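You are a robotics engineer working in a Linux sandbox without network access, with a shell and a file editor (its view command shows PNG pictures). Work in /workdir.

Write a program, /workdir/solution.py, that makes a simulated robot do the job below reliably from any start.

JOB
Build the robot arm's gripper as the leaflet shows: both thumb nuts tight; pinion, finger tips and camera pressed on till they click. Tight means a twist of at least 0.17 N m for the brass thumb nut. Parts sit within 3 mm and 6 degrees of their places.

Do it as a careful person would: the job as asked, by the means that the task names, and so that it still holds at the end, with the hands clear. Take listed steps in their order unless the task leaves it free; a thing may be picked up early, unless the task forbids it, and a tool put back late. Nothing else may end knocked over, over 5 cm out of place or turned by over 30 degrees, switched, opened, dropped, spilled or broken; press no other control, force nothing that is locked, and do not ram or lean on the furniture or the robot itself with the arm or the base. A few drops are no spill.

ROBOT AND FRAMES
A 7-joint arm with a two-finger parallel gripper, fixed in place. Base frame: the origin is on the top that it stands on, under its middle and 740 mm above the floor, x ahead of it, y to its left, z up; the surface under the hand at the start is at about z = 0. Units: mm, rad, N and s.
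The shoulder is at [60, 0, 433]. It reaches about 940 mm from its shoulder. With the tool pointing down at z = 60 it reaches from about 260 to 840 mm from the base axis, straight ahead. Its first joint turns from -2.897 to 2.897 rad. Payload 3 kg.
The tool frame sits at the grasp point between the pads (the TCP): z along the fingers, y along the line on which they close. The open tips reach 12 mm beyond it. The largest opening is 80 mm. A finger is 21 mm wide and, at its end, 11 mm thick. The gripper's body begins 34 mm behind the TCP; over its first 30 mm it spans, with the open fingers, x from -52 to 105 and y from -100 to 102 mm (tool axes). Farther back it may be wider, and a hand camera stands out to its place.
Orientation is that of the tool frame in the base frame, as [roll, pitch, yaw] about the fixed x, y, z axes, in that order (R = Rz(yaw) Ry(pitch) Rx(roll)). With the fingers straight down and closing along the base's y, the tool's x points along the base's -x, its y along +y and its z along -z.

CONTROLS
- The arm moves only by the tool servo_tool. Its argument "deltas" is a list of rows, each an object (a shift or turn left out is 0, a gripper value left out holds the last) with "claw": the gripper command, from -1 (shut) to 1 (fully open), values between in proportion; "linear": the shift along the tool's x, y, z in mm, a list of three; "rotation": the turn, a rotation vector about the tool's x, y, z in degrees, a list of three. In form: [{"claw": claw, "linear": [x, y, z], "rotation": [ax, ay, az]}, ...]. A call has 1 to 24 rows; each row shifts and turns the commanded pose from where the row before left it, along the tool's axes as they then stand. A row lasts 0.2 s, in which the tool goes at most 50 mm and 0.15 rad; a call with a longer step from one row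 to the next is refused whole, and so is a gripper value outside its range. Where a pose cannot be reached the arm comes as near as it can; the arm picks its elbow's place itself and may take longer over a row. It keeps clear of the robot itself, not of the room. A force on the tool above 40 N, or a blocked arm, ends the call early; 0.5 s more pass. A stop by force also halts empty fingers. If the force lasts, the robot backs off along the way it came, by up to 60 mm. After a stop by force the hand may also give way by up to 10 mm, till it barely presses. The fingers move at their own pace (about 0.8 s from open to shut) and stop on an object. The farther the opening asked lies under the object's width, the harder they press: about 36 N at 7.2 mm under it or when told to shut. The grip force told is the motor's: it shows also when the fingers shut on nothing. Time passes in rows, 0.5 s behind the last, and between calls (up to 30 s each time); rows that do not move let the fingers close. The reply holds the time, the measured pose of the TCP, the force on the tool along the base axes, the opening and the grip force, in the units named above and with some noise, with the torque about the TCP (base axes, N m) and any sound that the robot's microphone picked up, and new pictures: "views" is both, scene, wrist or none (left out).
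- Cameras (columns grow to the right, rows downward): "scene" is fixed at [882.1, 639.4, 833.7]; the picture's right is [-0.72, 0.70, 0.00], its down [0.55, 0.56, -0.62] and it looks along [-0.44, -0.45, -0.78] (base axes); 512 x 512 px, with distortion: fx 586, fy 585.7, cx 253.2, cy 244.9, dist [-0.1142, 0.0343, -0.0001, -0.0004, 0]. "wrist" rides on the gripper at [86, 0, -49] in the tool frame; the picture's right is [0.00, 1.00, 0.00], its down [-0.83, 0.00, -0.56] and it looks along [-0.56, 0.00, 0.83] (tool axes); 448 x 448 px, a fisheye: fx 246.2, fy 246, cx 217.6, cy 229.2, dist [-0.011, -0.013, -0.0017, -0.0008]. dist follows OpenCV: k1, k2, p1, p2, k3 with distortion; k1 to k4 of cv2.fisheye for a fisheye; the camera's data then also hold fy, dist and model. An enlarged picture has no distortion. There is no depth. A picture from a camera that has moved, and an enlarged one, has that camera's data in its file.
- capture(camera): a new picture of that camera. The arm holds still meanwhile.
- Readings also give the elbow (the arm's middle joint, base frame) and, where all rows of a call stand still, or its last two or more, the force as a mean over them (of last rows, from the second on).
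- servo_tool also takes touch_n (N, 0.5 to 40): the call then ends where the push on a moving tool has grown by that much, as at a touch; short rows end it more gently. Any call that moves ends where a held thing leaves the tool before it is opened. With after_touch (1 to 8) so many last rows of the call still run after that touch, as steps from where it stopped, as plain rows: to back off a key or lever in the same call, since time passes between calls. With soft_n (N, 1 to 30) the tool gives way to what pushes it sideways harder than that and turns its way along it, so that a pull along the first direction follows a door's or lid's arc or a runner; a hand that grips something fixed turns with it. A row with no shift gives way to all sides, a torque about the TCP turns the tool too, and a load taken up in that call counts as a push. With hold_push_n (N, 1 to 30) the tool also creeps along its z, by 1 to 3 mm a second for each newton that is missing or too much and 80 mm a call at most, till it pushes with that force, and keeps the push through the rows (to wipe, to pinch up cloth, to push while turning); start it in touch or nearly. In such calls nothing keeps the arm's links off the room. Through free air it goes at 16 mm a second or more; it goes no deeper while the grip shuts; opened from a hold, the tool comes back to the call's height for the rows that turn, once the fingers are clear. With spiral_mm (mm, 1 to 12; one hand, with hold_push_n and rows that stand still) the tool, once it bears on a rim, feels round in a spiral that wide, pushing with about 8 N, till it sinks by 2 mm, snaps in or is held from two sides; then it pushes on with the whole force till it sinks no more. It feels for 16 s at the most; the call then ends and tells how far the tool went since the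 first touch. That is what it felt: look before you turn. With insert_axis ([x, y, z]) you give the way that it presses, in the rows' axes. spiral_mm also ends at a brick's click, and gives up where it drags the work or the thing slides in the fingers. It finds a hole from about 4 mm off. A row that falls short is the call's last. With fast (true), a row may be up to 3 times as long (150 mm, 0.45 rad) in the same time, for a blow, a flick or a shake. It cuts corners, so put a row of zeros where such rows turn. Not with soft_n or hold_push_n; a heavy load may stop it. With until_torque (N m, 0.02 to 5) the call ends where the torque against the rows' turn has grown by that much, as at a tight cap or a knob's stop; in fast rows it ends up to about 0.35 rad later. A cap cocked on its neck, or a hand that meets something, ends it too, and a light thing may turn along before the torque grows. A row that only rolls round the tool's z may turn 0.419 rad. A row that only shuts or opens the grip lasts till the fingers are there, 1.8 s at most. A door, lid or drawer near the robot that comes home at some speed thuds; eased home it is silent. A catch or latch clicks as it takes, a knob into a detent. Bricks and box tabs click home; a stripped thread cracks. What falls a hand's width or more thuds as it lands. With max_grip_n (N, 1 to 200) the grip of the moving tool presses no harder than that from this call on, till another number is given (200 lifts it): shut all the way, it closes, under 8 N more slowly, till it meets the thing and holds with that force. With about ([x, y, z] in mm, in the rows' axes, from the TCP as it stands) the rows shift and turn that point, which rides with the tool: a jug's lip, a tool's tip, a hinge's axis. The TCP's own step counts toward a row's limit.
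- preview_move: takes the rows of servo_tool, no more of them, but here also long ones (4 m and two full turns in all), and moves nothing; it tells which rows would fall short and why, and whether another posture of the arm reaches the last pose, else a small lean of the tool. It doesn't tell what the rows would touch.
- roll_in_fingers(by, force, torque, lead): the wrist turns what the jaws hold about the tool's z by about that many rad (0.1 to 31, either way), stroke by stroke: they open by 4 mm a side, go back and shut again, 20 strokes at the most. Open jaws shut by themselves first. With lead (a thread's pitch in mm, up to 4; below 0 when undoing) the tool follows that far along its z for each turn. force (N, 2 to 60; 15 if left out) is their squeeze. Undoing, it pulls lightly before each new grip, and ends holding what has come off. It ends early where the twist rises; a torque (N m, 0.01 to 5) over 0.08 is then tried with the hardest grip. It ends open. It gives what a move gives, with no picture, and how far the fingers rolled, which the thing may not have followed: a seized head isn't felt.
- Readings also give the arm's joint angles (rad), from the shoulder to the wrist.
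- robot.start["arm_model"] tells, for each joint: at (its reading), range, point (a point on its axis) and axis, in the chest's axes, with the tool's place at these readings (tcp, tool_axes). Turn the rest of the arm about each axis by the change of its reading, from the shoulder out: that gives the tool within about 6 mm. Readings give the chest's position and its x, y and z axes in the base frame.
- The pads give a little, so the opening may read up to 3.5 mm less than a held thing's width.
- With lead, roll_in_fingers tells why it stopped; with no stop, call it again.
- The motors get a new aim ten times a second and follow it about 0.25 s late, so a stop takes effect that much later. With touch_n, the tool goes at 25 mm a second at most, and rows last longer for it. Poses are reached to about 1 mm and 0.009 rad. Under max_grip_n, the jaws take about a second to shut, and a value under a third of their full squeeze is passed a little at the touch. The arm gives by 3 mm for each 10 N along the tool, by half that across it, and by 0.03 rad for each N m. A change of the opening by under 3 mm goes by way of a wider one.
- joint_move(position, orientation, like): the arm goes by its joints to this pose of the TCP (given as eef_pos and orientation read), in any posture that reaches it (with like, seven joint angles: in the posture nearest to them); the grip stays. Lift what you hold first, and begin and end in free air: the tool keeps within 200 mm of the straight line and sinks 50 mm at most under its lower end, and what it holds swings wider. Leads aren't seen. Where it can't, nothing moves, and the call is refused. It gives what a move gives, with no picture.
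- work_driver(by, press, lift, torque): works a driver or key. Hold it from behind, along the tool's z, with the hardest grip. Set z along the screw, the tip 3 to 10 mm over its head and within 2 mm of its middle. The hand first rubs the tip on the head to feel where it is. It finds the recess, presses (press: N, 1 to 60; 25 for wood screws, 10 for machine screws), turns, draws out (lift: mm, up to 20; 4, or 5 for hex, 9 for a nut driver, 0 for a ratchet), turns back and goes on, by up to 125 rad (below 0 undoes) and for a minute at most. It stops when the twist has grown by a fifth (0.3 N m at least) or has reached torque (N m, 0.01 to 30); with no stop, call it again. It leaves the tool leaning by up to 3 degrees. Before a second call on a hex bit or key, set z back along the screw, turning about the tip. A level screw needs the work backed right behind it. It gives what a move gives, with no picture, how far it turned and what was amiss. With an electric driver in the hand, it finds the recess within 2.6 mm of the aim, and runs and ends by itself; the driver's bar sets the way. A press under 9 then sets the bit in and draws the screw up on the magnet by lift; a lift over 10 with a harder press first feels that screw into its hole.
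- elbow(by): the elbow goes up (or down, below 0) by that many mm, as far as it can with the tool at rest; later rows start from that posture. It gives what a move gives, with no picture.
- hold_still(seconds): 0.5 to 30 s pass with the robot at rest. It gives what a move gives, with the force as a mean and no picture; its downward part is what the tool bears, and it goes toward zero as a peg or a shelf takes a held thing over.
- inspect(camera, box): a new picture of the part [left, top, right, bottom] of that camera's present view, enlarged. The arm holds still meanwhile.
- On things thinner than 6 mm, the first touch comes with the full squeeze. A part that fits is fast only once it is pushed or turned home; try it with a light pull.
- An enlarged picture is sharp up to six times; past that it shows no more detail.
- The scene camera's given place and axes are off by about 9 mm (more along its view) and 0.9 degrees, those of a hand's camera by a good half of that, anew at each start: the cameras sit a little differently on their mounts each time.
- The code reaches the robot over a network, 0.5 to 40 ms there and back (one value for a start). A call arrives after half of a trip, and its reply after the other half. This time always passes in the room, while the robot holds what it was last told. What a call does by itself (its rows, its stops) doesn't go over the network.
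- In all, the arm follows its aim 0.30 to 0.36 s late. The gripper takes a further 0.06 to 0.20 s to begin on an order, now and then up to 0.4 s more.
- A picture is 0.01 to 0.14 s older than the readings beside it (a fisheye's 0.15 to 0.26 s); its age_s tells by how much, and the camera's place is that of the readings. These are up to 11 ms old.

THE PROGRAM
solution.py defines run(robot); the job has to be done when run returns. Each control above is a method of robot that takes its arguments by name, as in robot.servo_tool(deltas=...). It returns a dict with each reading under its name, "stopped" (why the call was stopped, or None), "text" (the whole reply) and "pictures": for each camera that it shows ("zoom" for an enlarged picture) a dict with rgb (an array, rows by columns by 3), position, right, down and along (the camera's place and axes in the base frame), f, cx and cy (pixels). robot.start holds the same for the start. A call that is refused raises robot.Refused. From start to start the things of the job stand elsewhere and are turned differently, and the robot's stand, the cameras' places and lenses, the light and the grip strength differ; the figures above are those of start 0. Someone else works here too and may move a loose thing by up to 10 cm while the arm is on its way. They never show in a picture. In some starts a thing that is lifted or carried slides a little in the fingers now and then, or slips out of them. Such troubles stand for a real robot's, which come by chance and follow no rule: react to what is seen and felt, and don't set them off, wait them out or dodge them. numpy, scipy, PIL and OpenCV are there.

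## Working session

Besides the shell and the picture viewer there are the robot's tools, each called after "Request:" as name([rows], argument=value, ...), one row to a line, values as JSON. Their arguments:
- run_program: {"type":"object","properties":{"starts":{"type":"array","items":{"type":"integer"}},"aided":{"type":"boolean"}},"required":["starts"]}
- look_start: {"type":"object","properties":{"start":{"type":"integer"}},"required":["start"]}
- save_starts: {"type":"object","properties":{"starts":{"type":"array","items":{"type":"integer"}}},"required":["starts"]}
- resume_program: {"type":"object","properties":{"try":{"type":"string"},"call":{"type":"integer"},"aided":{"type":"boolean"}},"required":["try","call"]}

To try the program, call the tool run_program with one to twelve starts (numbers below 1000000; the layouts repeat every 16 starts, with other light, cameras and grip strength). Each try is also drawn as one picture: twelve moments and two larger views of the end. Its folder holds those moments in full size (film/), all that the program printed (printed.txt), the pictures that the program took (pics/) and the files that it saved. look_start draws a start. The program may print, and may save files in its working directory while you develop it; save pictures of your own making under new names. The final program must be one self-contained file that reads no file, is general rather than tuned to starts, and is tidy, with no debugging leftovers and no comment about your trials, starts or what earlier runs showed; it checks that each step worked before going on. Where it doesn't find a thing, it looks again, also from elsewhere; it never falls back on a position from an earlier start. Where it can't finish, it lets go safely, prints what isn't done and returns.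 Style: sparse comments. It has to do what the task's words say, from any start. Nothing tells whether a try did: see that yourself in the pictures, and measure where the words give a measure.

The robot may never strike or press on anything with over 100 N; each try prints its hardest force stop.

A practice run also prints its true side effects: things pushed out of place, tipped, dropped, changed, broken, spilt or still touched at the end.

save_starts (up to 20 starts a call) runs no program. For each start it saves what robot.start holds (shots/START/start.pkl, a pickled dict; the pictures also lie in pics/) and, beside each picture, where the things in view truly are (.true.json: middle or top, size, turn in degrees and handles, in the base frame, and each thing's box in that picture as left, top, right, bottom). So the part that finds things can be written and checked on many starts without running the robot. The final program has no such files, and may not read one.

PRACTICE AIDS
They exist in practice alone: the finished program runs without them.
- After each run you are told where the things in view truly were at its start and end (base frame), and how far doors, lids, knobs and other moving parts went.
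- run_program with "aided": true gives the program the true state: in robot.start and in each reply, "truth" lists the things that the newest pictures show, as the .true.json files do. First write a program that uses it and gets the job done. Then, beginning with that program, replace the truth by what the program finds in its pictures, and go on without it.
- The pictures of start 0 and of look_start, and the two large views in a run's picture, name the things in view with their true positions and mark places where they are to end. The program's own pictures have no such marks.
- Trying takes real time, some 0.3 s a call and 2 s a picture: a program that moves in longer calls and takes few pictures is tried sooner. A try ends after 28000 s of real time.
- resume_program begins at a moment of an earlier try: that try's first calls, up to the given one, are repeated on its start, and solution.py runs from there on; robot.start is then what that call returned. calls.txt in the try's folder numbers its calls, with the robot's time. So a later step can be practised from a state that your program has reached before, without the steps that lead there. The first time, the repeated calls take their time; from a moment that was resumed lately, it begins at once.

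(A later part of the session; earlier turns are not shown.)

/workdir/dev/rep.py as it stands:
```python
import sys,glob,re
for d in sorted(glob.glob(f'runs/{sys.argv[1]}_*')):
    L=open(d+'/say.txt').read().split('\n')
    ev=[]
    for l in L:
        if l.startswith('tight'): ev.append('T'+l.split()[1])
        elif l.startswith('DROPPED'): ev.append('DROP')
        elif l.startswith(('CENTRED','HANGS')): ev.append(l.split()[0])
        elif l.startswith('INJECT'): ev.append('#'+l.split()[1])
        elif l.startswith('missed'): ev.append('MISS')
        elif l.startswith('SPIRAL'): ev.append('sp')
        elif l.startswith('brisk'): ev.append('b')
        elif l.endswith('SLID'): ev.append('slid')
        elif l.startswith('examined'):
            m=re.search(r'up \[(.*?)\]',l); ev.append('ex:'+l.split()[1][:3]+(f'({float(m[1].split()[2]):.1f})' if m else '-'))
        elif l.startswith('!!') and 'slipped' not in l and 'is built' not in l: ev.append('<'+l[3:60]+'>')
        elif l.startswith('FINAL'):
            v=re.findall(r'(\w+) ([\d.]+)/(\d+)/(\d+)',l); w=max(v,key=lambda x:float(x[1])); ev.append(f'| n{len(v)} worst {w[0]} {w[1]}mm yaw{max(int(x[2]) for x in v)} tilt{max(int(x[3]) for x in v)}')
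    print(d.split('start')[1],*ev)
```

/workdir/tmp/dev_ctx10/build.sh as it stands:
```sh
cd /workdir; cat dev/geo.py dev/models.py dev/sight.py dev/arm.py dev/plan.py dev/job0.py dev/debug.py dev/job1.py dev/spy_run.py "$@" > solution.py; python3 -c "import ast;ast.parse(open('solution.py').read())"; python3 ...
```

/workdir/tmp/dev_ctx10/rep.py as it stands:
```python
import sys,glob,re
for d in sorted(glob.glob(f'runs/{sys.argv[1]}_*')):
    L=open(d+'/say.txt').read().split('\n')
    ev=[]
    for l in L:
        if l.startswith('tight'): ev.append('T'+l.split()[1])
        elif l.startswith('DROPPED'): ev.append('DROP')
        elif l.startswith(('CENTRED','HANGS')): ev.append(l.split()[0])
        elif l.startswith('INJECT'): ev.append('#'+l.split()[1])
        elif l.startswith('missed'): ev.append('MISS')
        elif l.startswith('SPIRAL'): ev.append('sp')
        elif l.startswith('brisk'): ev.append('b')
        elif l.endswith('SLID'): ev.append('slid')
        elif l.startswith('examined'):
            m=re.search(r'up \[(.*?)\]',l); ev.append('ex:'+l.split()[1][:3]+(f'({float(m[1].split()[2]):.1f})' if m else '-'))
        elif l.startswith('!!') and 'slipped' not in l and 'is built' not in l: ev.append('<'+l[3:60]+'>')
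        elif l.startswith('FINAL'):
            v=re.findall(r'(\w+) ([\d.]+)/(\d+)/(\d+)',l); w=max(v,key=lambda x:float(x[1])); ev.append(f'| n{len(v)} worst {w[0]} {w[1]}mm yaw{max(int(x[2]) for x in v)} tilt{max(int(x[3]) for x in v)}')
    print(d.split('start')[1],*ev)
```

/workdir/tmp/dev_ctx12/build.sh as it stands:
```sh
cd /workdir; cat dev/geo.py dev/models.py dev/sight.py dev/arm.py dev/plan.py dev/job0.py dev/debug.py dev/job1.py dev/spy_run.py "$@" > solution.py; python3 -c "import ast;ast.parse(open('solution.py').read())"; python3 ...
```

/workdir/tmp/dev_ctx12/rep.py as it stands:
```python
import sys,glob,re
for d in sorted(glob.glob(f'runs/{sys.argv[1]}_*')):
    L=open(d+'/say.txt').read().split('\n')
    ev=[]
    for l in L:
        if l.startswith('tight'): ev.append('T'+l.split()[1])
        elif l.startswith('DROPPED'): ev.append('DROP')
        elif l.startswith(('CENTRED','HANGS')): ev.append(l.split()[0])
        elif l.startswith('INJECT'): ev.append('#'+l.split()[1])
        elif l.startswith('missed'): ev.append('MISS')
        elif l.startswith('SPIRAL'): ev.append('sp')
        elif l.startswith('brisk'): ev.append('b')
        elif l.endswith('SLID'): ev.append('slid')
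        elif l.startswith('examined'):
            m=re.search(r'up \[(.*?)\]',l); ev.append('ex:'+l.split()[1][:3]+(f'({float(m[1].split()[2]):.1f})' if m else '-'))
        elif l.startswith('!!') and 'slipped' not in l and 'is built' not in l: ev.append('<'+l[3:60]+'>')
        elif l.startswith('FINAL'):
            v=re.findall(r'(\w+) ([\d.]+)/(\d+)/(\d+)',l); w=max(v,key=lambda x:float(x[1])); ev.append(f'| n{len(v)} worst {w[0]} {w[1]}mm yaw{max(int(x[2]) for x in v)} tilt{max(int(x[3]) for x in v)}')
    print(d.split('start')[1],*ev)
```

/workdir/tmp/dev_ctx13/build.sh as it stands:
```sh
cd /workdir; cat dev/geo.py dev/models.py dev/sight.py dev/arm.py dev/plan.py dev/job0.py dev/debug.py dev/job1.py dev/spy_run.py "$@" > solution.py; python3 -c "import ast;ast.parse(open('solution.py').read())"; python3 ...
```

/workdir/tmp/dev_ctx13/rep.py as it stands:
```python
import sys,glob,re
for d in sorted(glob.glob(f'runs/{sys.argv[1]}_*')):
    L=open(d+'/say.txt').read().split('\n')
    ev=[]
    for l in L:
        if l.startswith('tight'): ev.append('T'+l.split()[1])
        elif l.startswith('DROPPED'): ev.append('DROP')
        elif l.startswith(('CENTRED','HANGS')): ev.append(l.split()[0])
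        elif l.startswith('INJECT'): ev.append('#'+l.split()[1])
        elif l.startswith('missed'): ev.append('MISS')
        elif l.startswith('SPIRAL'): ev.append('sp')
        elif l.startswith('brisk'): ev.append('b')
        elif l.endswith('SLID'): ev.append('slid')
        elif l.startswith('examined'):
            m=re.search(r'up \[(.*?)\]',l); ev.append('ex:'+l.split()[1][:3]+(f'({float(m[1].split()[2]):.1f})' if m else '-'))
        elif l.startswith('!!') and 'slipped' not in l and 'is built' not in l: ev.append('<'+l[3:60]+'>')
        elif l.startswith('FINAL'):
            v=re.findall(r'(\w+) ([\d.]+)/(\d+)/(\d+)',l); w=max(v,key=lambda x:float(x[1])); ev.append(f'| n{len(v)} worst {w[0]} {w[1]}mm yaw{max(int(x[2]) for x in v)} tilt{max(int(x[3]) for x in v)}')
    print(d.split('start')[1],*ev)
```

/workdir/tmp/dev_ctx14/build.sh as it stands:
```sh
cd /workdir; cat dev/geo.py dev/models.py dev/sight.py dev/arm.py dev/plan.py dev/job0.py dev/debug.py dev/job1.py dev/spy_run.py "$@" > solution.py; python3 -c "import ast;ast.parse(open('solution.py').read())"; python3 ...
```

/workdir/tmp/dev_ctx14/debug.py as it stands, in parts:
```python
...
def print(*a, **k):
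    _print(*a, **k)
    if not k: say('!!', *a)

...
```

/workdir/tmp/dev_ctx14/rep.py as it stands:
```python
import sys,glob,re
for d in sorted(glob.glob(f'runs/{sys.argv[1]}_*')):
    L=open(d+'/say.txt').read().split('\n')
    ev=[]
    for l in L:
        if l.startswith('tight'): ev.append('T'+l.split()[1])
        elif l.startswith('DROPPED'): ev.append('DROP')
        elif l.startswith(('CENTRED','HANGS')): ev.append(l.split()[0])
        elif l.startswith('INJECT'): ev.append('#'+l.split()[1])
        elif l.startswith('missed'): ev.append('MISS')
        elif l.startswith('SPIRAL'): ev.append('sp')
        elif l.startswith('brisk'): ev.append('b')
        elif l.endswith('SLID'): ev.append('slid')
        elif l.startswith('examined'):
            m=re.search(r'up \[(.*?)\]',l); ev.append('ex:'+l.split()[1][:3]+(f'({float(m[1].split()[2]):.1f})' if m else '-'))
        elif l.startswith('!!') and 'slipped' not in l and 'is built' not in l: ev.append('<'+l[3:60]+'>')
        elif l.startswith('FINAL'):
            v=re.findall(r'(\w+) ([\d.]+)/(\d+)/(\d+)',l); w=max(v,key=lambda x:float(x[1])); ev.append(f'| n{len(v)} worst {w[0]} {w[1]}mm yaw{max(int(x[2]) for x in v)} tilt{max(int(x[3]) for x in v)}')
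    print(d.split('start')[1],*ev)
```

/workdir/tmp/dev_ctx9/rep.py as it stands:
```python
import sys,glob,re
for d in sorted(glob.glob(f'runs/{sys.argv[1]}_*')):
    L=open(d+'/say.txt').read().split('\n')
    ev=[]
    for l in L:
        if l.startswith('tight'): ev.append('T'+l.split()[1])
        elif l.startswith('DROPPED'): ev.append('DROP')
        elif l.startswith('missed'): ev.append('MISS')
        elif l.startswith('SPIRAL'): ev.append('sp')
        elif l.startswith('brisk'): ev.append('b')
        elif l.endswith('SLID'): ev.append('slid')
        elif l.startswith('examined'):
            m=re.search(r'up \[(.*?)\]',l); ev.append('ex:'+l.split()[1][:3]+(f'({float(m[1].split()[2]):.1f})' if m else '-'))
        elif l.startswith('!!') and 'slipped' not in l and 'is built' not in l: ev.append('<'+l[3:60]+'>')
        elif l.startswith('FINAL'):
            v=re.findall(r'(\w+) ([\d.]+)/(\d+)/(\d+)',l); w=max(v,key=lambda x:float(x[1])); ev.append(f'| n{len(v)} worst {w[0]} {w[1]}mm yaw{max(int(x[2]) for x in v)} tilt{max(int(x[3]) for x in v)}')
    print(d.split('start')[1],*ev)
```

```bash
cd /workdir; python3 dev/rep.py 078 | cut -c1-170; grep -c leant runs/078*/spy.txt | grep -v ":0"; python3 - <<'E'
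import glob,re
from collections import Counter
c=Counter(); ex={}
for f in glob.glob('runs/07[2-8]*/spy.txt'):
    for l in open(f):
        for x in l.strip().split(' | ')[1:]:
            if x.startswith(('time','eef','orient','contact','mean','moment','grip_w','grasp','joint an','pictures','stops so','truth')): continue
            for y in x.split('; '):
                k=re.sub(r'-?[\d.]+','#',y)[:110]; c[k]+=1; ex[k]=f[5:17]
for k,n in c.most_common(45): print(n,k,ex[k] if n<30 else '')
E
```

```text
502 slid DROP ex:nut(1.0) T0.260 ex:nut(1.0) T0.243 b sp | n10 worst tip 0.9mm yaw0 tilt0
621 T0.277 T0.247 | n10 worst nut 1.3mm yaw1 tilt0
624 T0.213 T0.247 <Finger tip 1: the tip is not where it was seen.> CENTRED | n10 worst jaw 1.4mm yaw1 tilt0
625 DROP ex:ser(-0.0) ex:ser(1.0) T0.243 T0.243 sp sp sp b | n10 worst nut 1.5mm yaw0 tilt0
626 DROP ex:ser(-0.1) MISS <Servo: the fingers did not close on the servo.> ex:ser(-0.0) ex:ser(1.0) ex:bri(1.0) <Bridge plate: the bridge is not where it was seen.> T0.2
627 T0.263 T0.287 | n10 worst nut 1.1mm yaw1 tilt0
630 ex:jaw(1.0) T0.260 T0.250 | n10 worst bri 1.4mm yaw0 tilt0
631 <Pinion: the pinion is not where it was seen.> slid T0.243 T0.250 b sp | n10 worst jaw 1.4mm yaw1 tilt0
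637 T0.247 T0.277 | n10 worst nut 1.1mm yaw0 tilt0
638 <Jaw 1: the jaw is not where it was seen.> T0.277 T0.260 | n10 worst bri 1.1mm yaw1 tilt0
639 T0.243 T0.267 | n10 worst nut 1.0mm yaw1 tilt0
643 ex:bri(1.0) T0.247 T0.207 | n10 worst nut 1.2mm yaw1 tilt0
13435 joints allow a turn about the tool's z of: [#, #] 
3344 # times 
3344 it has an f, cx and cy of its own 
751 taken 
525 stopped in row #: the force on the tool changed by as much as was asked 
525 the commanded pose now lies on the row's line, as far along as the tool got 
131 heard: snap 
39 the commanded pose is now the measured one 
21 stopped: the held thing left the tool 073_start525
14 the tool went since the first touch: [#, #, #] 077_start617
14 stopped in row #: it sank and bears again, or is held from two sides 077_start617
13 the forearm leant on something, up to # N 075_start545
11 heard: thud 073_start525
3 stopped in row #: the held thing left the tool 073_start525
2 heard: pop 075_start545
1 stopped: the force on the tool passed its limit at # N (the readings are from after the stop) 074_start535
1 out of reach, approached as far as the arm can: row # (row #: the arm would meet the robot's body 073_start520
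1 short by # mm and # rad) 073_start520
```

```bash
cd /workdir; cat dev/exp_near2.py; sh dev/build.sh dev/exp_near2.py
```

```text
# fixture: parts are let fall, tilted, in the strip next to the stand or far out; only the first steps are built
_install = Builder.install
DONE = set()
def install(self, step, seat):
    rng = np.random.default_rng(int(abs(self.arm.force[0]) * 1000 + self.arm.reply['time'] * 10))
    if step.name in ('pinion', 'jaw 2', 'thumb nut 1', 'finger tip 2', 'camera') and step.name not in DONE:
        DONE.add(step.name)
        bare = cv2.distanceTransform(self.room.bare.astype(np.uint8), cv2.DIST_L2, 5) * CELL
        places = GROUND[bare > 45]
        out = np.linalg.norm(places[:, :2] - SHOULDER[:2], axis=1)
        front = apply(inverse(self.room.fixed[3].pose @ inverse(LEAFLET_LEAN)), places)[:, 1]
        places = places[(out > 190) & (out < 700) & (front > 40) & (np.linalg.norm(places - self.room.housing.middle, axis=1) < 380)]
        for _ in range(200 if len(places) else 0):
            p = places[rng.integers(len(places))]
            T = frame(p + 75 * UP, down(bearing(p) + rng.choice([0, np.pi])) @ turn((0, 0.8, 0)) @ turn((0, 0, rng.choice([0, np.pi / 2]))))
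            if in_reach(T) and self.gauge()(T) > 8 and self.travel(T):
                self.arm.grip(60); self.arm.grip(0)
                say('INJECT drop', p.round())
                try:
                    self.check_hold()
                finally:
                    lost = self.room.loose[-1]
                    lost.pose = shifted(lost.pose, 190 * (rng.random() < 0.4) * unit((self.room.housing.middle - lost.middle) * (1, 1, 0)))
    return _install(self, step, seat)
Builder.install = install
```

Request:
run_program(starts=[545,554,566,573,562,568], aided=true)

```text
start 545: the program ran to its end; ended at 1803 s after 1067 calls; force stops 0; side effects: gr camera on the floor; picture: runs/079_start545/film.png
truly, at the start (base frame, mm): black gripper servo middle [629.0, 198.0, 23.0], turned -66.0 degrees; blue toothed jaw middle [624.0, 276.0, 29.0], turned -165.0 degrees; blue toothed jaw middle [525.0, 61.0, 29.0], turned 50.0 degrees; grey bridge plate middle [372.0, 101.0, 8.0], turned 71.0 degrees; orange pinion middle [322.0, 245.0, 6.0], turned -60.0 degrees; red finger tip middle [235.0, 109.0, 12.0], turned 112.0 degrees; red finger tip middle [340.0, 344.0, 12.0], turned -149.0 degrees; brass thumb nut middle [544.0, 228.0, 8.0], turned 107.0 degrees; brass thumb nut middle [399.0, 275.0, 7.0], turned -107.0 degrees; green camera middle [250.0, 218.0, 14.0], turned 18.0 degrees
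truly, at the end (base frame, mm): black gripper servo middle [440.0, 190.0, 30.0], turned -179.0 degrees; blue toothed jaw middle [449.0, 179.0, 63.0], turned 180.0 degrees; blue toothed jaw middle [452.0, 202.0, 63.0], turned 0.0 degrees; grey bridge plate middle [450.0, 189.0, 67.0], turned 0.0 degrees; orange pinion middle [450.0, 190.0, 52.0], turned -111.0 degrees; red finger tip middle [413.0, 190.0, 90.0], turned 0.0 degrees; red finger tip middle [488.0, 190.0, 90.0], turned 180.0 degrees; brass thumb nut middle [450.0, 144.0, 71.0], turned 156.0 degrees; brass thumb nut middle [450.0, 236.0, 71.0], turned 113.0 degrees; green camera middle [-117.0, 197.0, -731.0], turned 176.0 degrees; leaflet middle [434.0, -116.0, 133.0], turned 177.0 degrees
Pinion: the pinion slipped out of the fingers.
Jaw 2: the jaw slipped out of the fingers.
Thumb nut 1: the nut slipped out of the fingers.
Thumb nut 2: the fingers did not close on the nut.
Finger tip 2: the tip slipped out of the fingers.
Camera: the camera slipped out of the fingers.
Stopped: no loose camera was found.
Not fitted: camera.

start 554: the program ran to its end; ended at 1795 s after 1094 calls; force stops 0; side effects: none; picture: runs/079_start554/film.png
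truly, at the start (base frame, mm): black gripper servo middle [656.0, 285.0, 23.0], turned -122.0 degrees; blue toothed jaw middle [405.0, 114.0, 29.0], turned 103.0 degrees; blue toothed jaw middle [733.0, 24.0, 29.0], turned -4.0 degrees; grey bridge plate middle [183.0, 137.0, 8.0], turned -37.0 degrees; orange pinion middle [679.0, 143.0, 6.0], turned 177.0 degrees; red finger tip middle [176.0, 234.0, 12.0], turned 119.0 degrees; red finger tip middle [441.0, 226.0, 12.0], turned -59.0 degrees; brass thumb nut middle [381.0, 284.0, 7.0], turned 41.0 degrees; brass thumb nut middle [352.0, 226.0, 7.0], turned -136.0 degrees; green camera middle [447.0, -17.0, 14.0], turned -62.0 degrees; leaflet middle [424.0, -156.0, 133.0], turned 177.0 degrees
truly, at the end (base frame, mm): black gripper servo middle [490.0, 140.0, 30.0], turned 179.0 degrees; blue toothed jaw middle [504.0, 151.0, 63.0], turned 1.0 degrees; blue toothed jaw middle [497.0, 129.0, 63.0], turned -180.0 degrees; grey bridge plate middle [500.0, 140.0, 67.0], turned 0.0 degrees; red finger tip middle [461.0, 140.0, 90.0], turned -180.0 degrees; red finger tip middle [539.0, 140.0, 90.0], turned 0.0 degrees; brass thumb nut middle [500.0, 94.0, 71.0], turned -178.0 degrees; brass thumb nut middle [500.0, 186.0, 71.0], turned 31.0 degrees; green camera middle [550.0, 188.0, 48.0], turned 0.0 degrees; leaflet middle [424.0, -156.0, 133.0], turned 177.0 degrees
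Pinion: the pinion slipped out of the fingers.
Jaw 1: the jaw slipped out of the fingers.
Jaw 2: the jaw slipped out of the fingers.
Thumb nut 1: the nut slipped out of the fingers.
Finger tip 2: the tip slipped out of the fingers.
Finger tip 2: the tip lies the other way round.
Finger tip 2: the tip slipped out of the fingers.
Camera: the camera slipped out of the fingers.
The gripper is built.

start 566: the program ran to its end; ended at 1755 s after 1080 calls; force stops 0; side effects: none; picture: runs/079_start566/film.png
truly, at the start (base frame, mm): black gripper servo middle [253.0, -129.0, 23.0], turned -5.0 degrees; blue toothed jaw middle [442.0, -215.0, 29.0], turned 173.0 degrees; blue toothed jaw middle [548.0, -218.0, 29.0], turned 0.0 degrees; grey bridge plate middle [618.0, -75.0, 8.0], turned 34.0 degrees; orange pinion middle [312.0, -194.0, 6.0], turned -170.0 degrees; red finger tip middle [599.0, -165.0, 12.0], turned 135.0 degrees; red finger tip middle [811.0, -152.0, 12.0], turned -55.0 degrees; brass thumb nut middle [682.0, -184.0, 7.0], turned -40.0 degrees; brass thumb nut middle [495.0, -271.0, 7.0], turned -92.0 degrees; green camera middle [648.0, -277.0, 14.0], turned -105.0 degrees; leaflet middle [476.0, 129.0, 133.0], turned -1.0 degrees
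truly, at the end (base frame, mm): black gripper servo middle [510.0, -140.0, 30.0], turned 0.0 degrees; blue toothed jaw middle [498.0, -151.0, 63.0], turned -180.0 degrees; blue toothed jaw middle [502.0, -128.0, 63.0], turned 0.0 degrees; grey bridge plate middle [500.0, -140.0, 67.0], turned 0.0 degrees; red finger tip middle [462.0, -139.0, 90.0], turned 180.0 degrees; red finger tip middle [538.0, -140.0, 90.0], turned 0.0 degrees; brass thumb nut middle [500.0, -186.0, 71.0], turned -26.0 degrees; brass thumb nut middle [500.0, -94.0, 71.0], turned 173.0 degrees; green camera middle [450.0, -188.0, 48.0], turned -90.0 degrees; leaflet middle [476.0, 129.0, 133.0], turned -1.0 degrees
Pinion: the pinion slipped out of the fingers.
Jaw 2: the jaw slipped out of the fingers.
Thumb nut 1: the nut slipped out of the fingers.
Thumb nut 1: the nut slipped out of the fingers.
Finger tip 2: the tip slipped out of the fingers.
Finger tip 2: the tip is not where it was seen.
Camera: the camera slipped out of the fingers.
The gripper is built.

start 573: the program ran to its end; ended at 1996 s after 1210 calls; force stops 0; side effects: none; picture: runs/079_start573/film.png
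truly, at the start (base frame, mm): black gripper servo middle [477.0, -414.0, 23.0], turned 38.0 degrees; blue toothed jaw middle [220.0, -247.0, 29.0], turned -174.0 degrees; blue toothed jaw middle [252.0, -40.0, 29.0], turned 70.0 degrees; grey bridge plate middle [668.0, -409.0, 8.0], turned 19.0 degrees; orange pinion middle [286.0, -112.0, 6.0], turned -63.0 degrees; red finger tip middle [352.0, -377.0, 12.0], turned -16.0 degrees; red finger tip middle [477.0, -485.0, 12.0], turned -82.0 degrees; brass thumb nut middle [416.0, -161.0, 7.0], turned 143.0 degrees; brass thumb nut middle [666.0, -516.0, 7.0], turned 144.0 degrees; green camera middle [530.0, -281.0, 14.0], turned -156.0 degrees; leaflet middle [557.0, -65.0, 133.0], turned -50.0 degrees
truly, at the end (base frame, mm): black gripper servo middle [403.0, -318.0, 30.0], turned -44.0 degrees; blue toothed jaw middle [406.0, -305.0, 63.0], turned -45.0 degrees; blue toothed jaw middle [386.0, -318.0, 63.0], turned 135.0 degrees; grey bridge plate middle [396.0, -311.0, 67.0], turned -45.0 degrees; red finger tip middle [369.0, -285.0, 90.0], turned -45.0 degrees; red finger tip middle [423.0, -338.0, 90.0], turned 135.0 degrees; brass thumb nut middle [428.0, -279.0, 71.0], turned -41.0 degrees; brass thumb nut middle [363.0, -344.0, 71.0], turned 140.0 degrees; green camera middle [327.0, -310.0, 48.0], turned -135.0 degrees; leaflet middle [557.0, -65.0, 133.0], turned -50.0 degrees
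Pinion: the pinion slipped out of the fingers.
Jaw 2: the jaw slipped out of the fingers.
Thumb nut 1: the nut slipped out of the fingers.
Finger tip 2: the tip slipped out of the fingers.
Finger tip 2: the tip is not where it was seen.
Camera: the camera slipped out of the fingers.
The gripper is built.

start 562: the program ran to its end; ended at 1773 s after 1070 calls; force stops 0; side effects: none; picture: runs/079_start562/film.png
truly, at the start (base frame, mm): black gripper servo middle [275.0, 6.0, 23.0], turned -16.0 degrees; blue toothed jaw middle [424.0, 48.0, 29.0], turned -73.0 degrees; blue toothed jaw middle [501.0, 116.0, 29.0], turned -42.0 degrees; grey bridge plate middle [548.0, 506.0, 8.0], turned 74.0 degrees; orange pinion middle [561.0, 226.0, 6.0], turned 172.0 degrees; red finger tip middle [552.0, 155.0, 12.0], turned 26.0 degrees; red finger tip middle [649.0, 411.0, 12.0], turned 97.0 degrees; brass thumb nut middle [625.0, 272.0, 7.0], turned -178.0 degrees; brass thumb nut middle [310.0, 318.0, 7.0], turned -21.0 degrees; green camera middle [581.0, 291.0, 14.0], turned -131.0 degrees
truly, at the end (base frame, mm): black gripper servo middle [459.0, 261.0, 30.0], turned 46.0 degrees; blue toothed jaw middle [459.0, 245.0, 63.0], turned -135.0 degrees; blue toothed jaw middle [446.0, 265.0, 63.0], turned 46.0 degrees; grey bridge plate middle [453.0, 255.0, 67.0], turned 45.0 degrees; red finger tip middle [426.0, 228.0, 90.0], turned 45.0 degrees; red finger tip middle [479.0, 282.0, 90.0], turned -135.0 degrees; brass thumb nut middle [485.0, 222.0, 71.0], turned 30.0 degrees; brass thumb nut middle [420.0, 287.0, 71.0], turned -110.0 degrees; green camera middle [451.0, 185.0, 48.0], turned 45.0 degrees; leaflet middle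 [223.0, 470.0, 133.0], turned 41.0 degrees
Pinion: the pinion slipped out of the fingers.
Jaw 2: the jaw slipped out of the fingers.
Thumb nut 1: the nut slipped out of the fingers.
Thumb nut 1: the nut is not where it was seen.
Finger tip 2: the tip slipped out of the fingers.
Finger tip 2: it does not go in.
Camera: the camera slipped out of the fingers.
The gripper is built.

start 568: the program ran to its end; ended at 1924 s after 1176 calls; force stops 0; side effects: none; picture: runs/079_start568/film.png
truly, at the start (base frame, mm): black gripper servo middle [553.0, 80.0, 23.0], turned -129.0 degrees; blue toothed jaw middle [339.0, 249.0, 29.0], turned 72.0 degrees; blue toothed jaw middle [860.0, 235.0, 29.0], turned 104.0 degrees; grey bridge plate middle [275.0, 79.0, 8.0], turned 118.0 degrees; orange pinion middle [700.0, 240.0, 6.0], turned -180.0 degrees; red finger tip middle [375.0, 159.0, 12.0], turned 48.0 degrees; red finger tip middle [243.0, 324.0, 12.0], turned 162.0 degrees; brass thumb nut middle [465.0, 313.0, 7.0], turned 29.0 degrees; brass thumb nut middle [401.0, 216.0, 7.0], turned 6.0 degrees; green camera middle [455.0, 79.0, 14.0], turned -21.0 degrees
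truly, at the end (base frame, mm): black gripper servo middle [490.0, 190.0, 30.0], turned 180.0 degrees; blue toothed jaw middle [503.0, 201.0, 63.0], turned 0.0 degrees; blue toothed jaw middle [498.0, 179.0, 63.0], turned -180.0 degrees; grey bridge plate middle [500.0, 191.0, 67.0], turned 180.0 degrees; orange pinion middle [500.0, 190.0, 52.0], turned 45.0 degrees; red finger tip middle [538.0, 190.0, 90.0], turned 0.0 degrees; red finger tip middle [462.0, 190.0, 90.0], turned 0.0 degrees; brass thumb nut middle [500.0, 236.0, 71.0], turned 119.0 degrees; brass thumb nut middle [500.0, 144.0, 71.0], turned -39.0 degrees; green camera middle [550.0, 238.0, 48.0], turned 90.0 degrees; leaflet middle [542.0, -124.0, 133.0], turned -171.0 degrees
Pinion: the pinion slipped out of the fingers.
Jaw 2: the jaw slipped out of the fingers.
Thumb nut 1: the nut slipped out of the fingers.
Finger tip 2: the tip slipped out of the fingers.
Finger tip 2: the fingers did not close on the tip.
Camera: the camera slipped out of the fingers.
The gripper is built.
```

```bash
cd /workdir; grep -c leant runs/079*/spy.txt | grep -v ":0"; grep -c REFUSED runs/079*/say.txt | grep -v ":0"; awk '/^== camera/{p=1} p' runs/079_start545/say.txt | head -16 | cut -c1-170; grep -h FINAL runs/079*/say.txt | cut -c1-140; grep -h "thud" runs/079_start545/spy.txt | grep -o "time: [0-9.]*" | tail -3
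```

```text
== camera 1619.6
located camera [250.3 218.3] 18 0.75 0.91
close [0.4 0. ] 0.007 0.78
down 1637.1 [-199.4   28.6   27. ] F [-0.2  0.1  0. ] w 32.2
held [-0.3  0.   0.1] [-0.9 -0.2  0. ] 0.64 w 16.7 18.0 ('true', array([ 0.3, -0.1, -0.1]), 1)
INJECT drop [500. 325.   0.]
DROPPED 1657.7 [ 49.4 136.1  75.8] F [0.2 0.1 0. ] w 0.0
!! Camera: the camera slipped out of the fingers.
examined camera nothing 3
examined camera nothing 3
!! Stopped: no loose camera was found.
!! Not fitted: camera.
FINAL ser 0.6/1/0 pin 0.1/0/0 jaw 1.6/1/0 jaw 0.9/0/0 bri 0.2/0/0 nut 1.2/0/0 nut 1.2/0/0 tip 1.1/0/0 tip 1.2/0/0 cam 0.1/0/0
FINAL ser 1.1/1/0 pin 0.6/0/0 jaw 0.5/0/0 jaw 0.8/1/0 bri 0.6/0/0 nut 1.1/0/0 nut 1.1/0/0 tip 0.5/0/0 tip 0.9/0/0 cam 0.3/0/0
FINAL ser 0.4/0/0 pin 0.3/0/0 jaw 0.5/0/0 jaw 0.8/0/0 bri 0.2/0/0 nut 1.0/0/0 nut 1.0/0/0 tip 0.9/0/0 tip 0.3/0/0 cam 0.3/0/0
FINAL ser 0.6/0/0 pin 0.2/0/0 jaw 0.8/0/0 jaw 0.7/0/0 bri 0.9/0/0 nut 1.2/0/0 nut 1.2/0/0 tip 0.5/0/0 tip 0.5/0/0 cam 0.2/0/0
FINAL ser 0.5/1/0 pin 0.3/0/0 jaw 0.5/0/0 jaw 0.4/0/0 bri 0.3/0/0 nut 1.1/0/0 nut 1.1/0/0 tip 0.7/0/0 tip 0.4/0/0 cam 0.5/0/0
time: 1655.1
```

```bash
cd /workdir; python3 dev/final.py; rm -rf tmp/dev_ctx14b; cp -r dev tmp/dev_ctx14b; cp solution.py tmp/solution_080.py; grep -n "DEBUG\|say(\|TRUTH\|truth\|pickle\|open(\|\.note =" solution.py; diff tmp/solution_076.py solution.py | grep '^>' | cut -c1-150
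```

```text
left over open 1
2073 lines; longest 143
> def flange_of(T):
>     return T[:3, 3] - 207 * T[:3, 2]
> 
> 
>     flange = flange_of(T)
>         self.leant = 'leant on' in reply['text']
>         """Runs through the poses; False if the call was cut short or fell short, or the forearm touched something."""
>             self.aim, text = poses[:first + 24][-1], self.reply['text']
>             miss = np.linalg.norm((self.aim - self.pose)[:3, 3])
>             if self.leant:
>                 return False
>             if self.leant or np.hypot(*miss[:2]) < within and np.linalg.norm(askew) < 0.012:
>     return min(least, forearm_clearance(T, likely_wrist_axis(T), points))
> 
> 
> def likely_wrist_axis(T):
>     """The axis about which the wrist bends, pointing left, as the elbow is mostly placed."""
>     flange = flange_of(T)
>     axis = unit(np.cross(T[:3, 2], SHOULDER + 350 * UP - flange))
>     return axis if np.cross(flange - SHOULDER, axis)[2] > 0 else -axis
> 
> 
> def forearm_clearance(T, axis, points):
>     """How far the wrist, whose casing stands out far to the left, stays from the points."""
>     flange = flange_of(T)
>     wrist = flange + 88 * np.cross(axis, T[:3, 2])
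>     balls = (flange, 60), (wrist, 72), (0.8 * wrist + 0.2 * SHOULDER, 72), (wrist + 55 * axis, 62), (wrist + 95 * axis, 64)
>     high = points[points[:, 2] > min(centre[2] for centre, _ in balls) - 90]
>     return min(np.linalg.norm(high - centre, axis=1).min(initial=np.inf) - radius for centre, radius in balls)
>     def forearm_fits(self, T):
>         """Whether the forearm has room in the very posture that the arm takes at that pose."""
>         angles = self.arm.chain.posture(T)
>         if angles is None:
>             return False
>         wrist = self.arm.chain.forward(angles)[2][5]
>         return forearm_clearance(T, unit(np.cross(T[:3, 2], wrist - flange_of(T))), self.room.points()) > 2
> 
>         if room_at(goal) < 1 or not self.forearm_fits(goal):
>                 if free and is_clear(arm.angles, last) and swing(arrive[-1], last):
>                     if arm.along(arrive[::-1]):
>                         return True
>                     if arm.leant:
>                         arm.along([arm.aim, *arrive[1:]])
>                         break
>         arm, T = self.arm, part.pose @ grip.pose
>         if any(np.allclose(T, failed, atol=(0.1, 0.1, 0.1, 3)) for failed in self.failed_grips) or not self.forearm_fits(T):
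>         if not self.travel(backed(T, grip.depth + 20)):
>         there = next((there for there in places if self.forearm_fits(there @ grip.square) and self.carry(there, 25)), None)
```

Request:
run_program(starts=[700,701,702,703,704,705,706,707,708,709,710,711], aided=false)

```text
start 700: the program ran to its end; ended at 807 s after 482 calls; force stops 0; side effects: none; picture: runs/080_start700/film.png
truly, at the start (base frame, mm): black gripper servo middle [640.0, 121.0, 23.0], turned -155.0 degrees; blue toothed jaw middle [747.0, 57.0, 29.0], turned 104.0 degrees; blue toothed jaw middle [758.0, 261.0, 29.0], turned -56.0 degrees; grey bridge plate middle [153.0, 122.0, 8.0], turned -85.0 degrees; orange pinion middle [579.0, 278.0, 6.0], turned 165.0 degrees; red finger tip middle [370.0, 154.0, 12.0], turned 142.0 degrees; red finger tip middle [432.0, 42.0, 12.0], turned -172.0 degrees; brass thumb nut middle [332.0, 201.0, 7.0], turned -17.0 degrees; brass thumb nut middle [347.0, 45.0, 7.0], turned -63.0 degrees; green camera middle [380.0, 237.0, 14.0], turned -140.0 degrees
truly, at the end (base frame, mm): black gripper servo middle [490.0, 140.0, 30.0], turned -180.0 degrees; blue toothed jaw middle [498.0, 128.0, 63.0], turned 180.0 degrees; blue toothed jaw middle [503.0, 152.0, 63.0], turned 0.0 degrees; grey bridge plate middle [500.0, 140.0, 67.0], turned 0.0 degrees; orange pinion middle [500.0, 140.0, 52.0], turned -180.0 degrees; red finger tip middle [538.0, 140.0, 90.0], turned -180.0 degrees; red finger tip middle [462.0, 140.0, 90.0], turned 0.0 degrees; brass thumb nut middle [500.0, 186.0, 71.0], turned 140.0 degrees; brass thumb nut middle [500.0, 94.0, 71.0], turned 39.0 degrees; green camera middle [550.0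, 188.0, 48.0], turned -180.0 degrees; leaflet middle [515.0, -139.0, 133.0], turned -179.0 degrees
The gripper is built.

start 701: the program ran to its end; ended at 975 s after 587 calls; force stops 0; side effects: none; picture: runs/080_start701/film.png
truly, at the start (base frame, mm): black gripper servo middle [477.0, -414.0, 23.0], turned 38.0 degrees; blue toothed jaw middle [220.0, -247.0, 29.0], turned -174.0 degrees; blue toothed jaw middle [252.0, -40.0, 29.0], turned 70.0 degrees; grey bridge plate middle [668.0, -409.0, 8.0], turned 19.0 degrees; orange pinion middle [286.0, -112.0, 6.0], turned -63.0 degrees; red finger tip middle [352.0, -377.0, 12.0], turned -16.0 degrees; red finger tip middle [477.0, -485.0, 12.0], turned -82.0 degrees; brass thumb nut middle [416.0, -161.0, 7.0], turned 143.0 degrees; brass thumb nut middle [666.0, -516.0, 7.0], turned 144.0 degrees; green camera middle [530.0, -281.0, 14.0], turned -156.0 degrees; leaflet middle [557.0, -65.0, 133.0], turned -50.0 degrees
truly, at the end (base frame, mm): black gripper servo middle [403.0, -318.0, 30.0], turned -46.0 degrees; blue toothed jaw middle [406.0, -305.0, 63.0], turned -45.0 degrees; blue toothed jaw middle [386.0, -317.0, 63.0], turned 136.0 degrees; grey bridge plate middle [397.0, -311.0, 67.0], turned -45.0 degrees; orange pinion middle [396.0, -311.0, 52.0], turned -45.0 degrees; red finger tip middle [423.0, -338.0, 90.0], turned -45.0 degrees; red finger tip middle [369.0, -284.0, 90.0], turned -45.0 degrees; brass thumb nut middle [363.0, -344.0, 71.0], turned -168.0 degrees; brass thumb nut middle [428.0, -279.0, 71.0], turned -86.0 degrees; green camera middle [327.0, -310.0, 48.0], turned 45.0 degrees; leaflet middle [557.0, -65.0, 133.0], turned -50.0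 degrees
The gripper is built.

start 702: the program ran to its end; ended at 837 s after 488 calls; force stops 0; side effects: none; picture: runs/080_start702/film.png
truly, at the start (base frame, mm): black gripper servo middle [636.0, 317.0, 23.0], turned -13.0 degrees; blue toothed jaw middle [735.0, 84.0, 29.0], turned -24.0 degrees; blue toothed jaw middle [467.0, 290.0, 29.0], turned -26.0 degrees; grey bridge plate middle [158.0, 179.0, 8.0], turned -145.0 degrees; orange pinion middle [753.0, 214.0, 6.0], turned 113.0 degrees; red finger tip middle [251.0, 347.0, 12.0], turned 43.0 degrees; red finger tip middle [228.0, 270.0, 12.0], turned 170.0 degrees; brass thumb nut middle [379.0, 90.0, 7.0], turned 125.0 degrees; brass thumb nut middle [316.0, 280.0, 7.0], turned 146.0 degrees; green camera middle [313.0, 164.0, 14.0], turned 159.0 degrees; leaflet middle [563.0, -111.0, 133.0], turned 174.0 degrees
truly, at the end (base frame, mm): black gripper servo middle [490.0, 190.0, 30.0], turned 180.0 degrees; blue toothed jaw middle [498.0, 179.0, 63.0], turned -180.0 degrees; blue toothed jaw middle [502.0, 201.0, 63.0], turned 0.0 degrees; grey bridge plate middle [500.0, 191.0, 67.0], turned 180.0 degrees; red finger tip middle [538.0, 190.0, 90.0], turned 0.0 degrees; red finger tip middle [462.0, 190.0, 90.0], turned -179.0 degrees; brass thumb nut middle [500.0, 236.0, 71.0], turned -147.0 degrees; brass thumb nut middle [500.0, 144.0, 71.0], turned 126.0 degrees; green camera middle [550.0, 238.0, 48.0], turned -180.0 degrees; leaflet middle [563.0, -111.0, 133.0], turned 174.0 degrees
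The gripper is built.

start 703: the program ran to its end; ended at 1113 s after 690 calls; force stops 0; side effects: none; picture: runs/080_start703/film.png
truly, at the start (base frame, mm): black gripper servo middle [100.0, 371.0, 23.0], turned 63.0 degrees; blue toothed jaw middle [402.0, 749.0, 29.0], turned 179.0 degrees; blue toothed jaw middle [536.0, 660.0, 29.0], turned -165.0 degrees; grey bridge plate middle [221.0, 303.0, 8.0], turned -83.0 degrees; orange pinion middle [307.0, 581.0, 6.0], turned 71.0 degrees; red finger tip middle [337.0, 399.0, 12.0], turned 131.0 degrees; red finger tip middle [261.0, 131.0, 12.0], turned -31.0 degrees; brass thumb nut middle [-48.0, 295.0, 7.0], turned 63.0 degrees; brass thumb nut middle [29.0, 337.0, 7.0], turned -124.0 degrees; green camera middle [123.0, 267.0, 14.0], turned -8.0 degrees; leaflet middle [529.0, 298.0, 133.0], turned -144.0 degrees
truly, at the end (base frame, mm): black gripper servo middle [248.0, 446.0, 30.0], turned -135.0 degrees; blue toothed jaw middle [249.0, 463.0, 63.0], turned 46.0 degrees; blue toothed jaw middle [262.0, 443.0, 63.0], turned -135.0 degrees; grey bridge plate middle [255.0, 453.0, 67.0], turned -135.0 degrees; red finger tip middle [282.0, 480.0, 90.0], turned -135.0 degrees; red finger tip middle [228.0, 426.0, 90.0], turned 45.0 degrees; brass thumb nut middle [287.0, 420.0, 71.0], turned -3.0 degrees; brass thumb nut middle [222.0, 485.0, 71.0], turned -158.0 degrees; green camera middle [256.0, 522.0, 48.0], turned -45.0 degrees; leaflet middle [529.0, 298.0, 133.0], turned -144.0 degrees
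Bridge plate: the bridge is not where it was seen.
Bridge plate: it does not sit right in the fingers.
The gripper is built.

start 704: the program ran to its end; ended at 889 s after 526 calls; force stops 0; side effects: none; picture: runs/080_start704/film.png
truly, at the start (base frame, mm): black gripper servo middle [559.0, 328.0, 23.0], turned 78.0 degrees; blue toothed jaw middle [782.0, 256.0, 29.0], turned 73.0 degrees; blue toothed jaw middle [328.0, 145.0, 29.0], turned 17.0 degrees; grey bridge plate middle [145.0, 198.0, 8.0], turned -3.0 degrees; orange pinion middle [502.0, 74.0, 6.0], turned -92.0 degrees; red finger tip middle [355.0, 291.0, 12.0], turned -165.0 degrees; red finger tip middle [402.0, 183.0, 12.0], turned 26.0 degrees; brass thumb nut middle [579.0, 264.0, 7.0], turned -120.0 degrees; brass thumb nut middle [372.0, 337.0, 7.0], turned 147.0 degrees; green camera middle [438.0, 314.0, 14.0], turned -22.0 degrees; leaflet middle [388.0, -107.0, 133.0], turned 180.0 degrees
truly, at the end (base frame, mm): black gripper servo middle [490.0, 190.0, 30.0], turned 180.0 degrees; blue toothed jaw middle [498.0, 178.0, 63.0], turned -180.0 degrees; blue toothed jaw middle [503.0, 201.0, 63.0], turned 0.0 degrees; grey bridge plate middle [501.0, 189.0, 67.0], turned -180.0 degrees; red finger tip middle [538.0, 190.0, 90.0], turned 180.0 degrees; red finger tip middle [462.0, 190.0, 90.0], turned 0.0 degrees; brass thumb nut middle [500.0, 144.0, 71.0], turned -16.0 degrees; brass thumb nut middle [500.0, 236.0, 71.0], turned 112.0 degrees; green camera middle [550.0, 238.0, 48.0], turned -90.0 degrees; leaflet middle [388.0, -107.0, 133.0], turned 180.0 degrees
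The gripper is built.

start 705: the program ran to its end; ended at 934 s after 534 calls; force stops 0; side effects: none; picture: runs/080_start705/film.png
truly, at the start (base frame, mm): black gripper servo middle [629.0, 198.0, 23.0], turned -66.0 degrees; blue toothed jaw middle [624.0, 276.0, 29.0], turned -165.0 degrees; blue toothed jaw middle [525.0, 61.0, 29.0], turned 50.0 degrees; grey bridge plate middle [372.0, 101.0, 8.0], turned 71.0 degrees; orange pinion middle [322.0, 245.0, 6.0], turned -60.0 degrees; red finger tip middle [235.0, 109.0, 12.0], turned 112.0 degrees; red finger tip middle [340.0, 344.0, 12.0], turned -149.0 degrees; brass thumb nut middle [544.0, 228.0, 8.0], turned 107.0 degrees; brass thumb nut middle [399.0, 275.0, 7.0], turned -107.0 degrees; green camera middle [250.0, 218.0, 14.0], turned 18.0 degrees; leaflet middle [434.0, -116.0, 133.0], turned 177.0 degrees
truly, at the end (base frame, mm): black gripper servo middle [441.0, 190.0, 30.0], turned 180.0 degrees; blue toothed jaw middle [448.0, 179.0, 63.0], turned -180.0 degrees; blue toothed jaw middle [453.0, 201.0, 63.0], turned 0.0 degrees; grey bridge plate middle [450.0, 190.0, 67.0], turned 0.0 degrees; red finger tip middle [412.0, 190.0, 90.0], turned 0.0 degrees; red finger tip middle [489.0, 190.0, 90.0], turned -180.0 degrees; brass thumb nut middle [450.0, 144.0, 71.0], turned -88.0 degrees; brass thumb nut middle [450.0, 236.0, 71.0], turned 125.0 degrees; green camera middle [500.0, 238.0, 48.0], turned -90.0 degrees; leaflet middle [434.0, -116.0, 133.0], turned 177.0 degrees
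The gripper is built.

start 706: the program ran to its end; ended at 853 s after 514 calls; force stops 0; side effects: none; picture: runs/080_start706/film.png
truly, at the start (base frame, mm): black gripper servo middle [275.0, 6.0, 23.0], turned -16.0 degrees; blue toothed jaw middle [424.0, 48.0, 29.0], turned -73.0 degrees; blue toothed jaw middle [501.0, 116.0, 29.0], turned -42.0 degrees; grey bridge plate middle [548.0, 506.0, 8.0], turned 74.0 degrees; orange pinion middle [561.0, 226.0, 6.0], turned 172.0 degrees; red finger tip middle [552.0, 155.0, 12.0], turned 26.0 degrees; red finger tip middle [649.0, 411.0, 12.0], turned 97.0 degrees; brass thumb nut middle [625.0, 272.0, 7.0], turned -178.0 degrees; brass thumb nut middle [310.0, 318.0, 7.0], turned -21.0 degrees; green camera middle [581.0, 291.0, 14.0], turned -131.0 degrees; leaflet middle [223.0, 470.0, 133.0], turned 41.0 degrees
truly, at the end (base frame, mm): black gripper servo middle [460.0, 262.0, 30.0], turned 46.0 degrees; blue toothed jaw middle [459.0, 246.0, 63.0], turned -135.0 degrees; blue toothed jaw middle [446.0, 265.0, 63.0], turned 45.0 degrees; grey bridge plate middle [453.0, 255.0, 67.0], turned 45.0 degrees; red finger tip middle [426.0, 228.0, 90.0], turned 45.0 degrees; red finger tip middle [479.0, 282.0, 90.0], turned 45.0 degrees; brass thumb nut middle [485.0, 222.0, 71.0], turned -26.0 degrees; brass thumb nut middle [420.0, 287.0, 71.0], turned 17.0 degrees; green camera middle [451.0, 185.0, 48.0], turned 135.0 degrees; leaflet middle [223.0, 470.0, 133.0], turned 41.0 degrees
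Jaw 2: the jaw is not where it was seen.
The gripper is built.

start 707: the program ran to its end; ended at 1110 s after 652 calls; force stops 0; side effects: none; picture: runs/080_start707/film.png
truly, at the start (base frame, mm): black gripper servo middle [493.0, -200.0, 23.0], turned -26.0 degrees; blue toothed jaw middle [673.0, -553.0, 29.0], turned 127.0 degrees; blue toothed jaw middle [476.0, -452.0, 29.0], turned 86.0 degrees; grey bridge plate middle [237.0, -139.0, 8.0], turned 120.0 degrees; orange pinion middle [645.0, -401.0, 6.0], turned -179.0 degrees; red finger tip middle [497.0, -366.0, 12.0], turned 46.0 degrees; red finger tip middle [255.0, 31.0, 12.0], turned -39.0 degrees; brass thumb nut middle [395.0, -184.0, 8.0], turned 153.0 degrees; brass thumb nut middle [327.0, -143.0, 7.0], turned 84.0 degrees; green camera middle [435.0, -74.0, 14.0], turned -35.0 degrees; leaflet middle [214.0, -469.0, 133.0], turned 132.0 degrees
truly, at the end (base frame, mm): black gripper servo middle [410.0, -283.0, 30.0], turned 136.0 degrees; blue toothed jaw middle [408.0, -297.0, 63.0], turned 135.0 degrees; blue toothed jaw middle [427.0, -284.0, 63.0], turned -44.0 degrees; grey bridge plate middle [418.0, -290.0, 67.0], turned 135.0 degrees; red finger tip middle [445.0, -317.0, 90.0], turned -45.0 degrees; red finger tip middle [391.0, -263.0, 90.0], turned -45.0 degrees; brass thumb nut middle [385.0, -322.0, 71.0], turned 49.0 degrees; brass thumb nut middle [450.0, -257.0, 71.0], turned -146.0 degrees; green camera middle [487.0, -291.0, 48.0], turned -45.0 degrees; leaflet middle [214.0, -469.0, 133.0], turned 132.0 degrees
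Servo: the servo slipped out of the fingers.
Pinion: the pinion slipped out of the fingers.
Finger tip 1: the tip slipped out of the fingers.
The gripper is built.

start 708: the program ran to its end; ended at 877 s after 513 calls; force stops 0; side effects: none; picture: runs/080_start708/film.png
truly, at the start (base frame, mm): black gripper servo middle [561.0, 79.0, 23.0], turned 151.0 degrees; blue toothed jaw middle [683.0, 189.0, 29.0], turned -125.0 degrees; blue toothed jaw middle [818.0, 237.0, 29.0], turned 128.0 degrees; grey bridge plate middle [374.0, 180.0, 8.0], turned -155.0 degrees; orange pinion middle [651.0, 279.0, 6.0], turned 168.0 degrees; red finger tip middle [535.0, 259.0, 12.0], turned -105.0 degrees; red finger tip middle [382.0, 54.0, 12.0], turned 173.0 degrees; brass thumb nut middle [450.0, 330.0, 7.0], turned 128.0 degrees; brass thumb nut middle [217.0, 261.0, 7.0], turned -107.0 degrees; green camera middle [342.0, 287.0, 14.0], turned 76.0 degrees
truly, at the end (base frame, mm): black gripper servo middle [490.0, 190.0, 30.0], turned 180.0 degrees; blue toothed jaw middle [503.0, 202.0, 63.0], turned 0.0 degrees; blue toothed jaw middle [498.0, 178.0, 63.0], turned -180.0 degrees; grey bridge plate middle [500.0, 189.0, 67.0], turned 180.0 degrees; orange pinion middle [500.0, 190.0, 52.0], turned 157.0 degrees; red finger tip middle [539.0, 190.0, 90.0], turned -180.0 degrees; red finger tip middle [462.0, 190.0, 90.0], turned 0.0 degrees; brass thumb nut middle [500.0, 236.0, 71.0], turned -32.0 degrees; brass thumb nut middle [500.0, 144.0, 71.0], turned -126.0 degrees; green camera middle [550.0, 238.0, 48.0], turned 90.0 degrees; leaflet middle [585.0, -87.0, 133.0], turned -178.0 degrees
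The gripper is built.

start 709: the program ran to its end; ended at 926 s after 561 calls; force stops 0; side effects: none; picture: runs/080_start709/film.png
truly, at the start (base frame, mm): black gripper servo middle [480.0, 297.0, 23.0], turned -89.0 degrees; blue toothed jaw middle [381.0, 258.0, 29.0], turned 139.0 degrees; blue toothed jaw middle [564.0, 278.0, 29.0], turned 14.0 degrees; grey bridge plate middle [144.0, 135.0, 8.0], turned -63.0 degrees; orange pinion middle [628.0, 133.0, 6.0], turned 75.0 degrees; red finger tip middle [237.0, 263.0, 12.0], turned 5.0 degrees; red finger tip middle [454.0, 212.0, 12.0], turned -34.0 degrees; brass thumb nut middle [329.0, 181.0, 7.0], turned 13.0 degrees; brass thumb nut middle [283.0, 241.0, 7.0], turned 122.0 degrees; green camera middle [288.0, -53.0, 14.0], turned 113.0 degrees
truly, at the end (base frame, mm): black gripper servo middle [440.0, 140.0, 30.0], turned 180.0 degrees; blue toothed jaw middle [453.0, 152.0, 63.0], turned 0.0 degrees; blue toothed jaw middle [448.0, 129.0, 63.0], turned 180.0 degrees; grey bridge plate middle [450.0, 139.0, 67.0], turned 0.0 degrees; red finger tip middle [412.0, 140.0, 90.0], turned 0.0 degrees; red finger tip middle [489.0, 140.0, 90.0], turned 0.0 degrees; brass thumb nut middle [450.0, 94.0, 71.0], turned 155.0 degrees; brass thumb nut middle [450.0, 186.0, 71.0], turned -86.0 degrees; green camera middle [500.0, 188.0, 48.0], turned -90.0 degrees; leaflet middle [544.0, -160.0, 133.0], turned -173.0 degrees
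Bridge plate: the bridge is not where it was seen.
The gripper is built.

start 710: the program ran to its end; ended at 935 s after 572 calls; force stops 0; side effects: none; picture: runs/080_start710/film.png
truly, at the start (base frame, mm): black gripper servo middle [253.0, -130.0, 23.0], turned -5.0 degrees; blue toothed jaw middle [442.0, -215.0, 29.0], turned 173.0 degrees; blue toothed jaw middle [548.0, -218.0, 29.0], turned 0.0 degrees; grey bridge plate middle [618.0, -75.0, 8.0], turned 34.0 degrees; orange pinion middle [312.0, -194.0, 6.0], turned -170.0 degrees; red finger tip middle [599.0, -165.0, 12.0], turned 135.0 degrees; red finger tip middle [811.0, -153.0, 12.0], turned -56.0 degrees; brass thumb nut middle [682.0, -185.0, 7.0], turned -40.0 degrees; brass thumb nut middle [494.0, -271.0, 7.0], turned -92.0 degrees; green camera middle [648.0, -277.0, 14.0], turned -105.0 degrees; leaflet middle [476.0, 128.0, 133.0], turned -1.0 degrees
truly, at the end (base frame, mm): black gripper servo middle [510.0, -140.0, 30.0], turned -1.0 degrees; blue toothed jaw middle [503.0, -128.0, 63.0], turned 0.0 degrees; blue toothed jaw middle [498.0, -152.0, 63.0], turned 180.0 degrees; grey bridge plate middle [500.0, -139.0, 67.0], turned 0.0 degrees; red finger tip middle [463.0, -140.0, 90.0], turned -1.0 degrees; red finger tip middle [538.0, -140.0, 90.0], turned 0.0 degrees; brass thumb nut middle [500.0, -94.0, 71.0], turned -62.0 degrees; brass thumb nut middle [500.0, -186.0, 71.0], turned -54.0 degrees; green camera middle [450.0, -188.0, 48.0], turned -180.0 degrees; leaflet middle [476.0, 128.0, 133.0], turned -1.0 degrees
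Pinion: the pinion is not where it was seen.
The gripper is built.

start 711: the program ran to its end; ended at 936 s after 560 calls; force stops 0; side effects: none; picture: runs/080_start711/film.png
truly, at the start (base frame, mm): black gripper servo middle [422.0, 164.0, 23.0], turned 65.0 degrees; blue toothed jaw middle [470.0, 246.0, 29.0], turned -49.0 degrees; blue toothed jaw middle [658.0, 449.0, 29.0], turned 25.0 degrees; grey bridge plate middle [108.0, 169.0, 8.0], turned -6.0 degrees; orange pinion middle [505.0, 504.0, 6.0], turned 14.0 degrees; red finger tip middle [225.0, 111.0, 12.0], turned -78.0 degrees; red finger tip middle [343.0, 32.0, 12.0], turned -142.0 degrees; brass thumb nut middle [227.0, 270.0, 7.0], turned -46.0 degrees; brass thumb nut middle [310.0, 397.0, 7.0], turned -27.0 degrees; green camera middle [240.0, 223.0, 14.0], turned 87.0 degrees; leaflet middle [594.0, 69.0, 133.0], turned -135.0 degrees
truly, at the end (base frame, mm): black gripper servo middle [389.0, 305.0, 30.0], turned -135.0 degrees; blue toothed jaw middle [389.0, 321.0, 63.0], turned 45.0 degrees; blue toothed jaw middle [403.0, 302.0, 63.0], turned -135.0 degrees; grey bridge plate middle [396.0, 311.0, 67.0], turned 45.0 degrees; red finger tip middle [370.0, 285.0, 90.0], turned 45.0 degrees; red finger tip middle [422.0, 338.0, 90.0], turned -135.0 degrees; brass thumb nut middle [363.0, 344.0, 71.0], turned 76.0 degrees; brass thumb nut middle [428.0, 279.0, 71.0], turned -169.0 degrees; green camera middle [397.0, 381.0, 48.0], turned 45.0 degrees; leaflet middle [594.0, 69.0, 133.0], turned -135.0 degrees
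Jaw 2: it does not sit right in the fingers.
Jaw 2: the jaw slipped out of the fingers.
The gripper is built.
```

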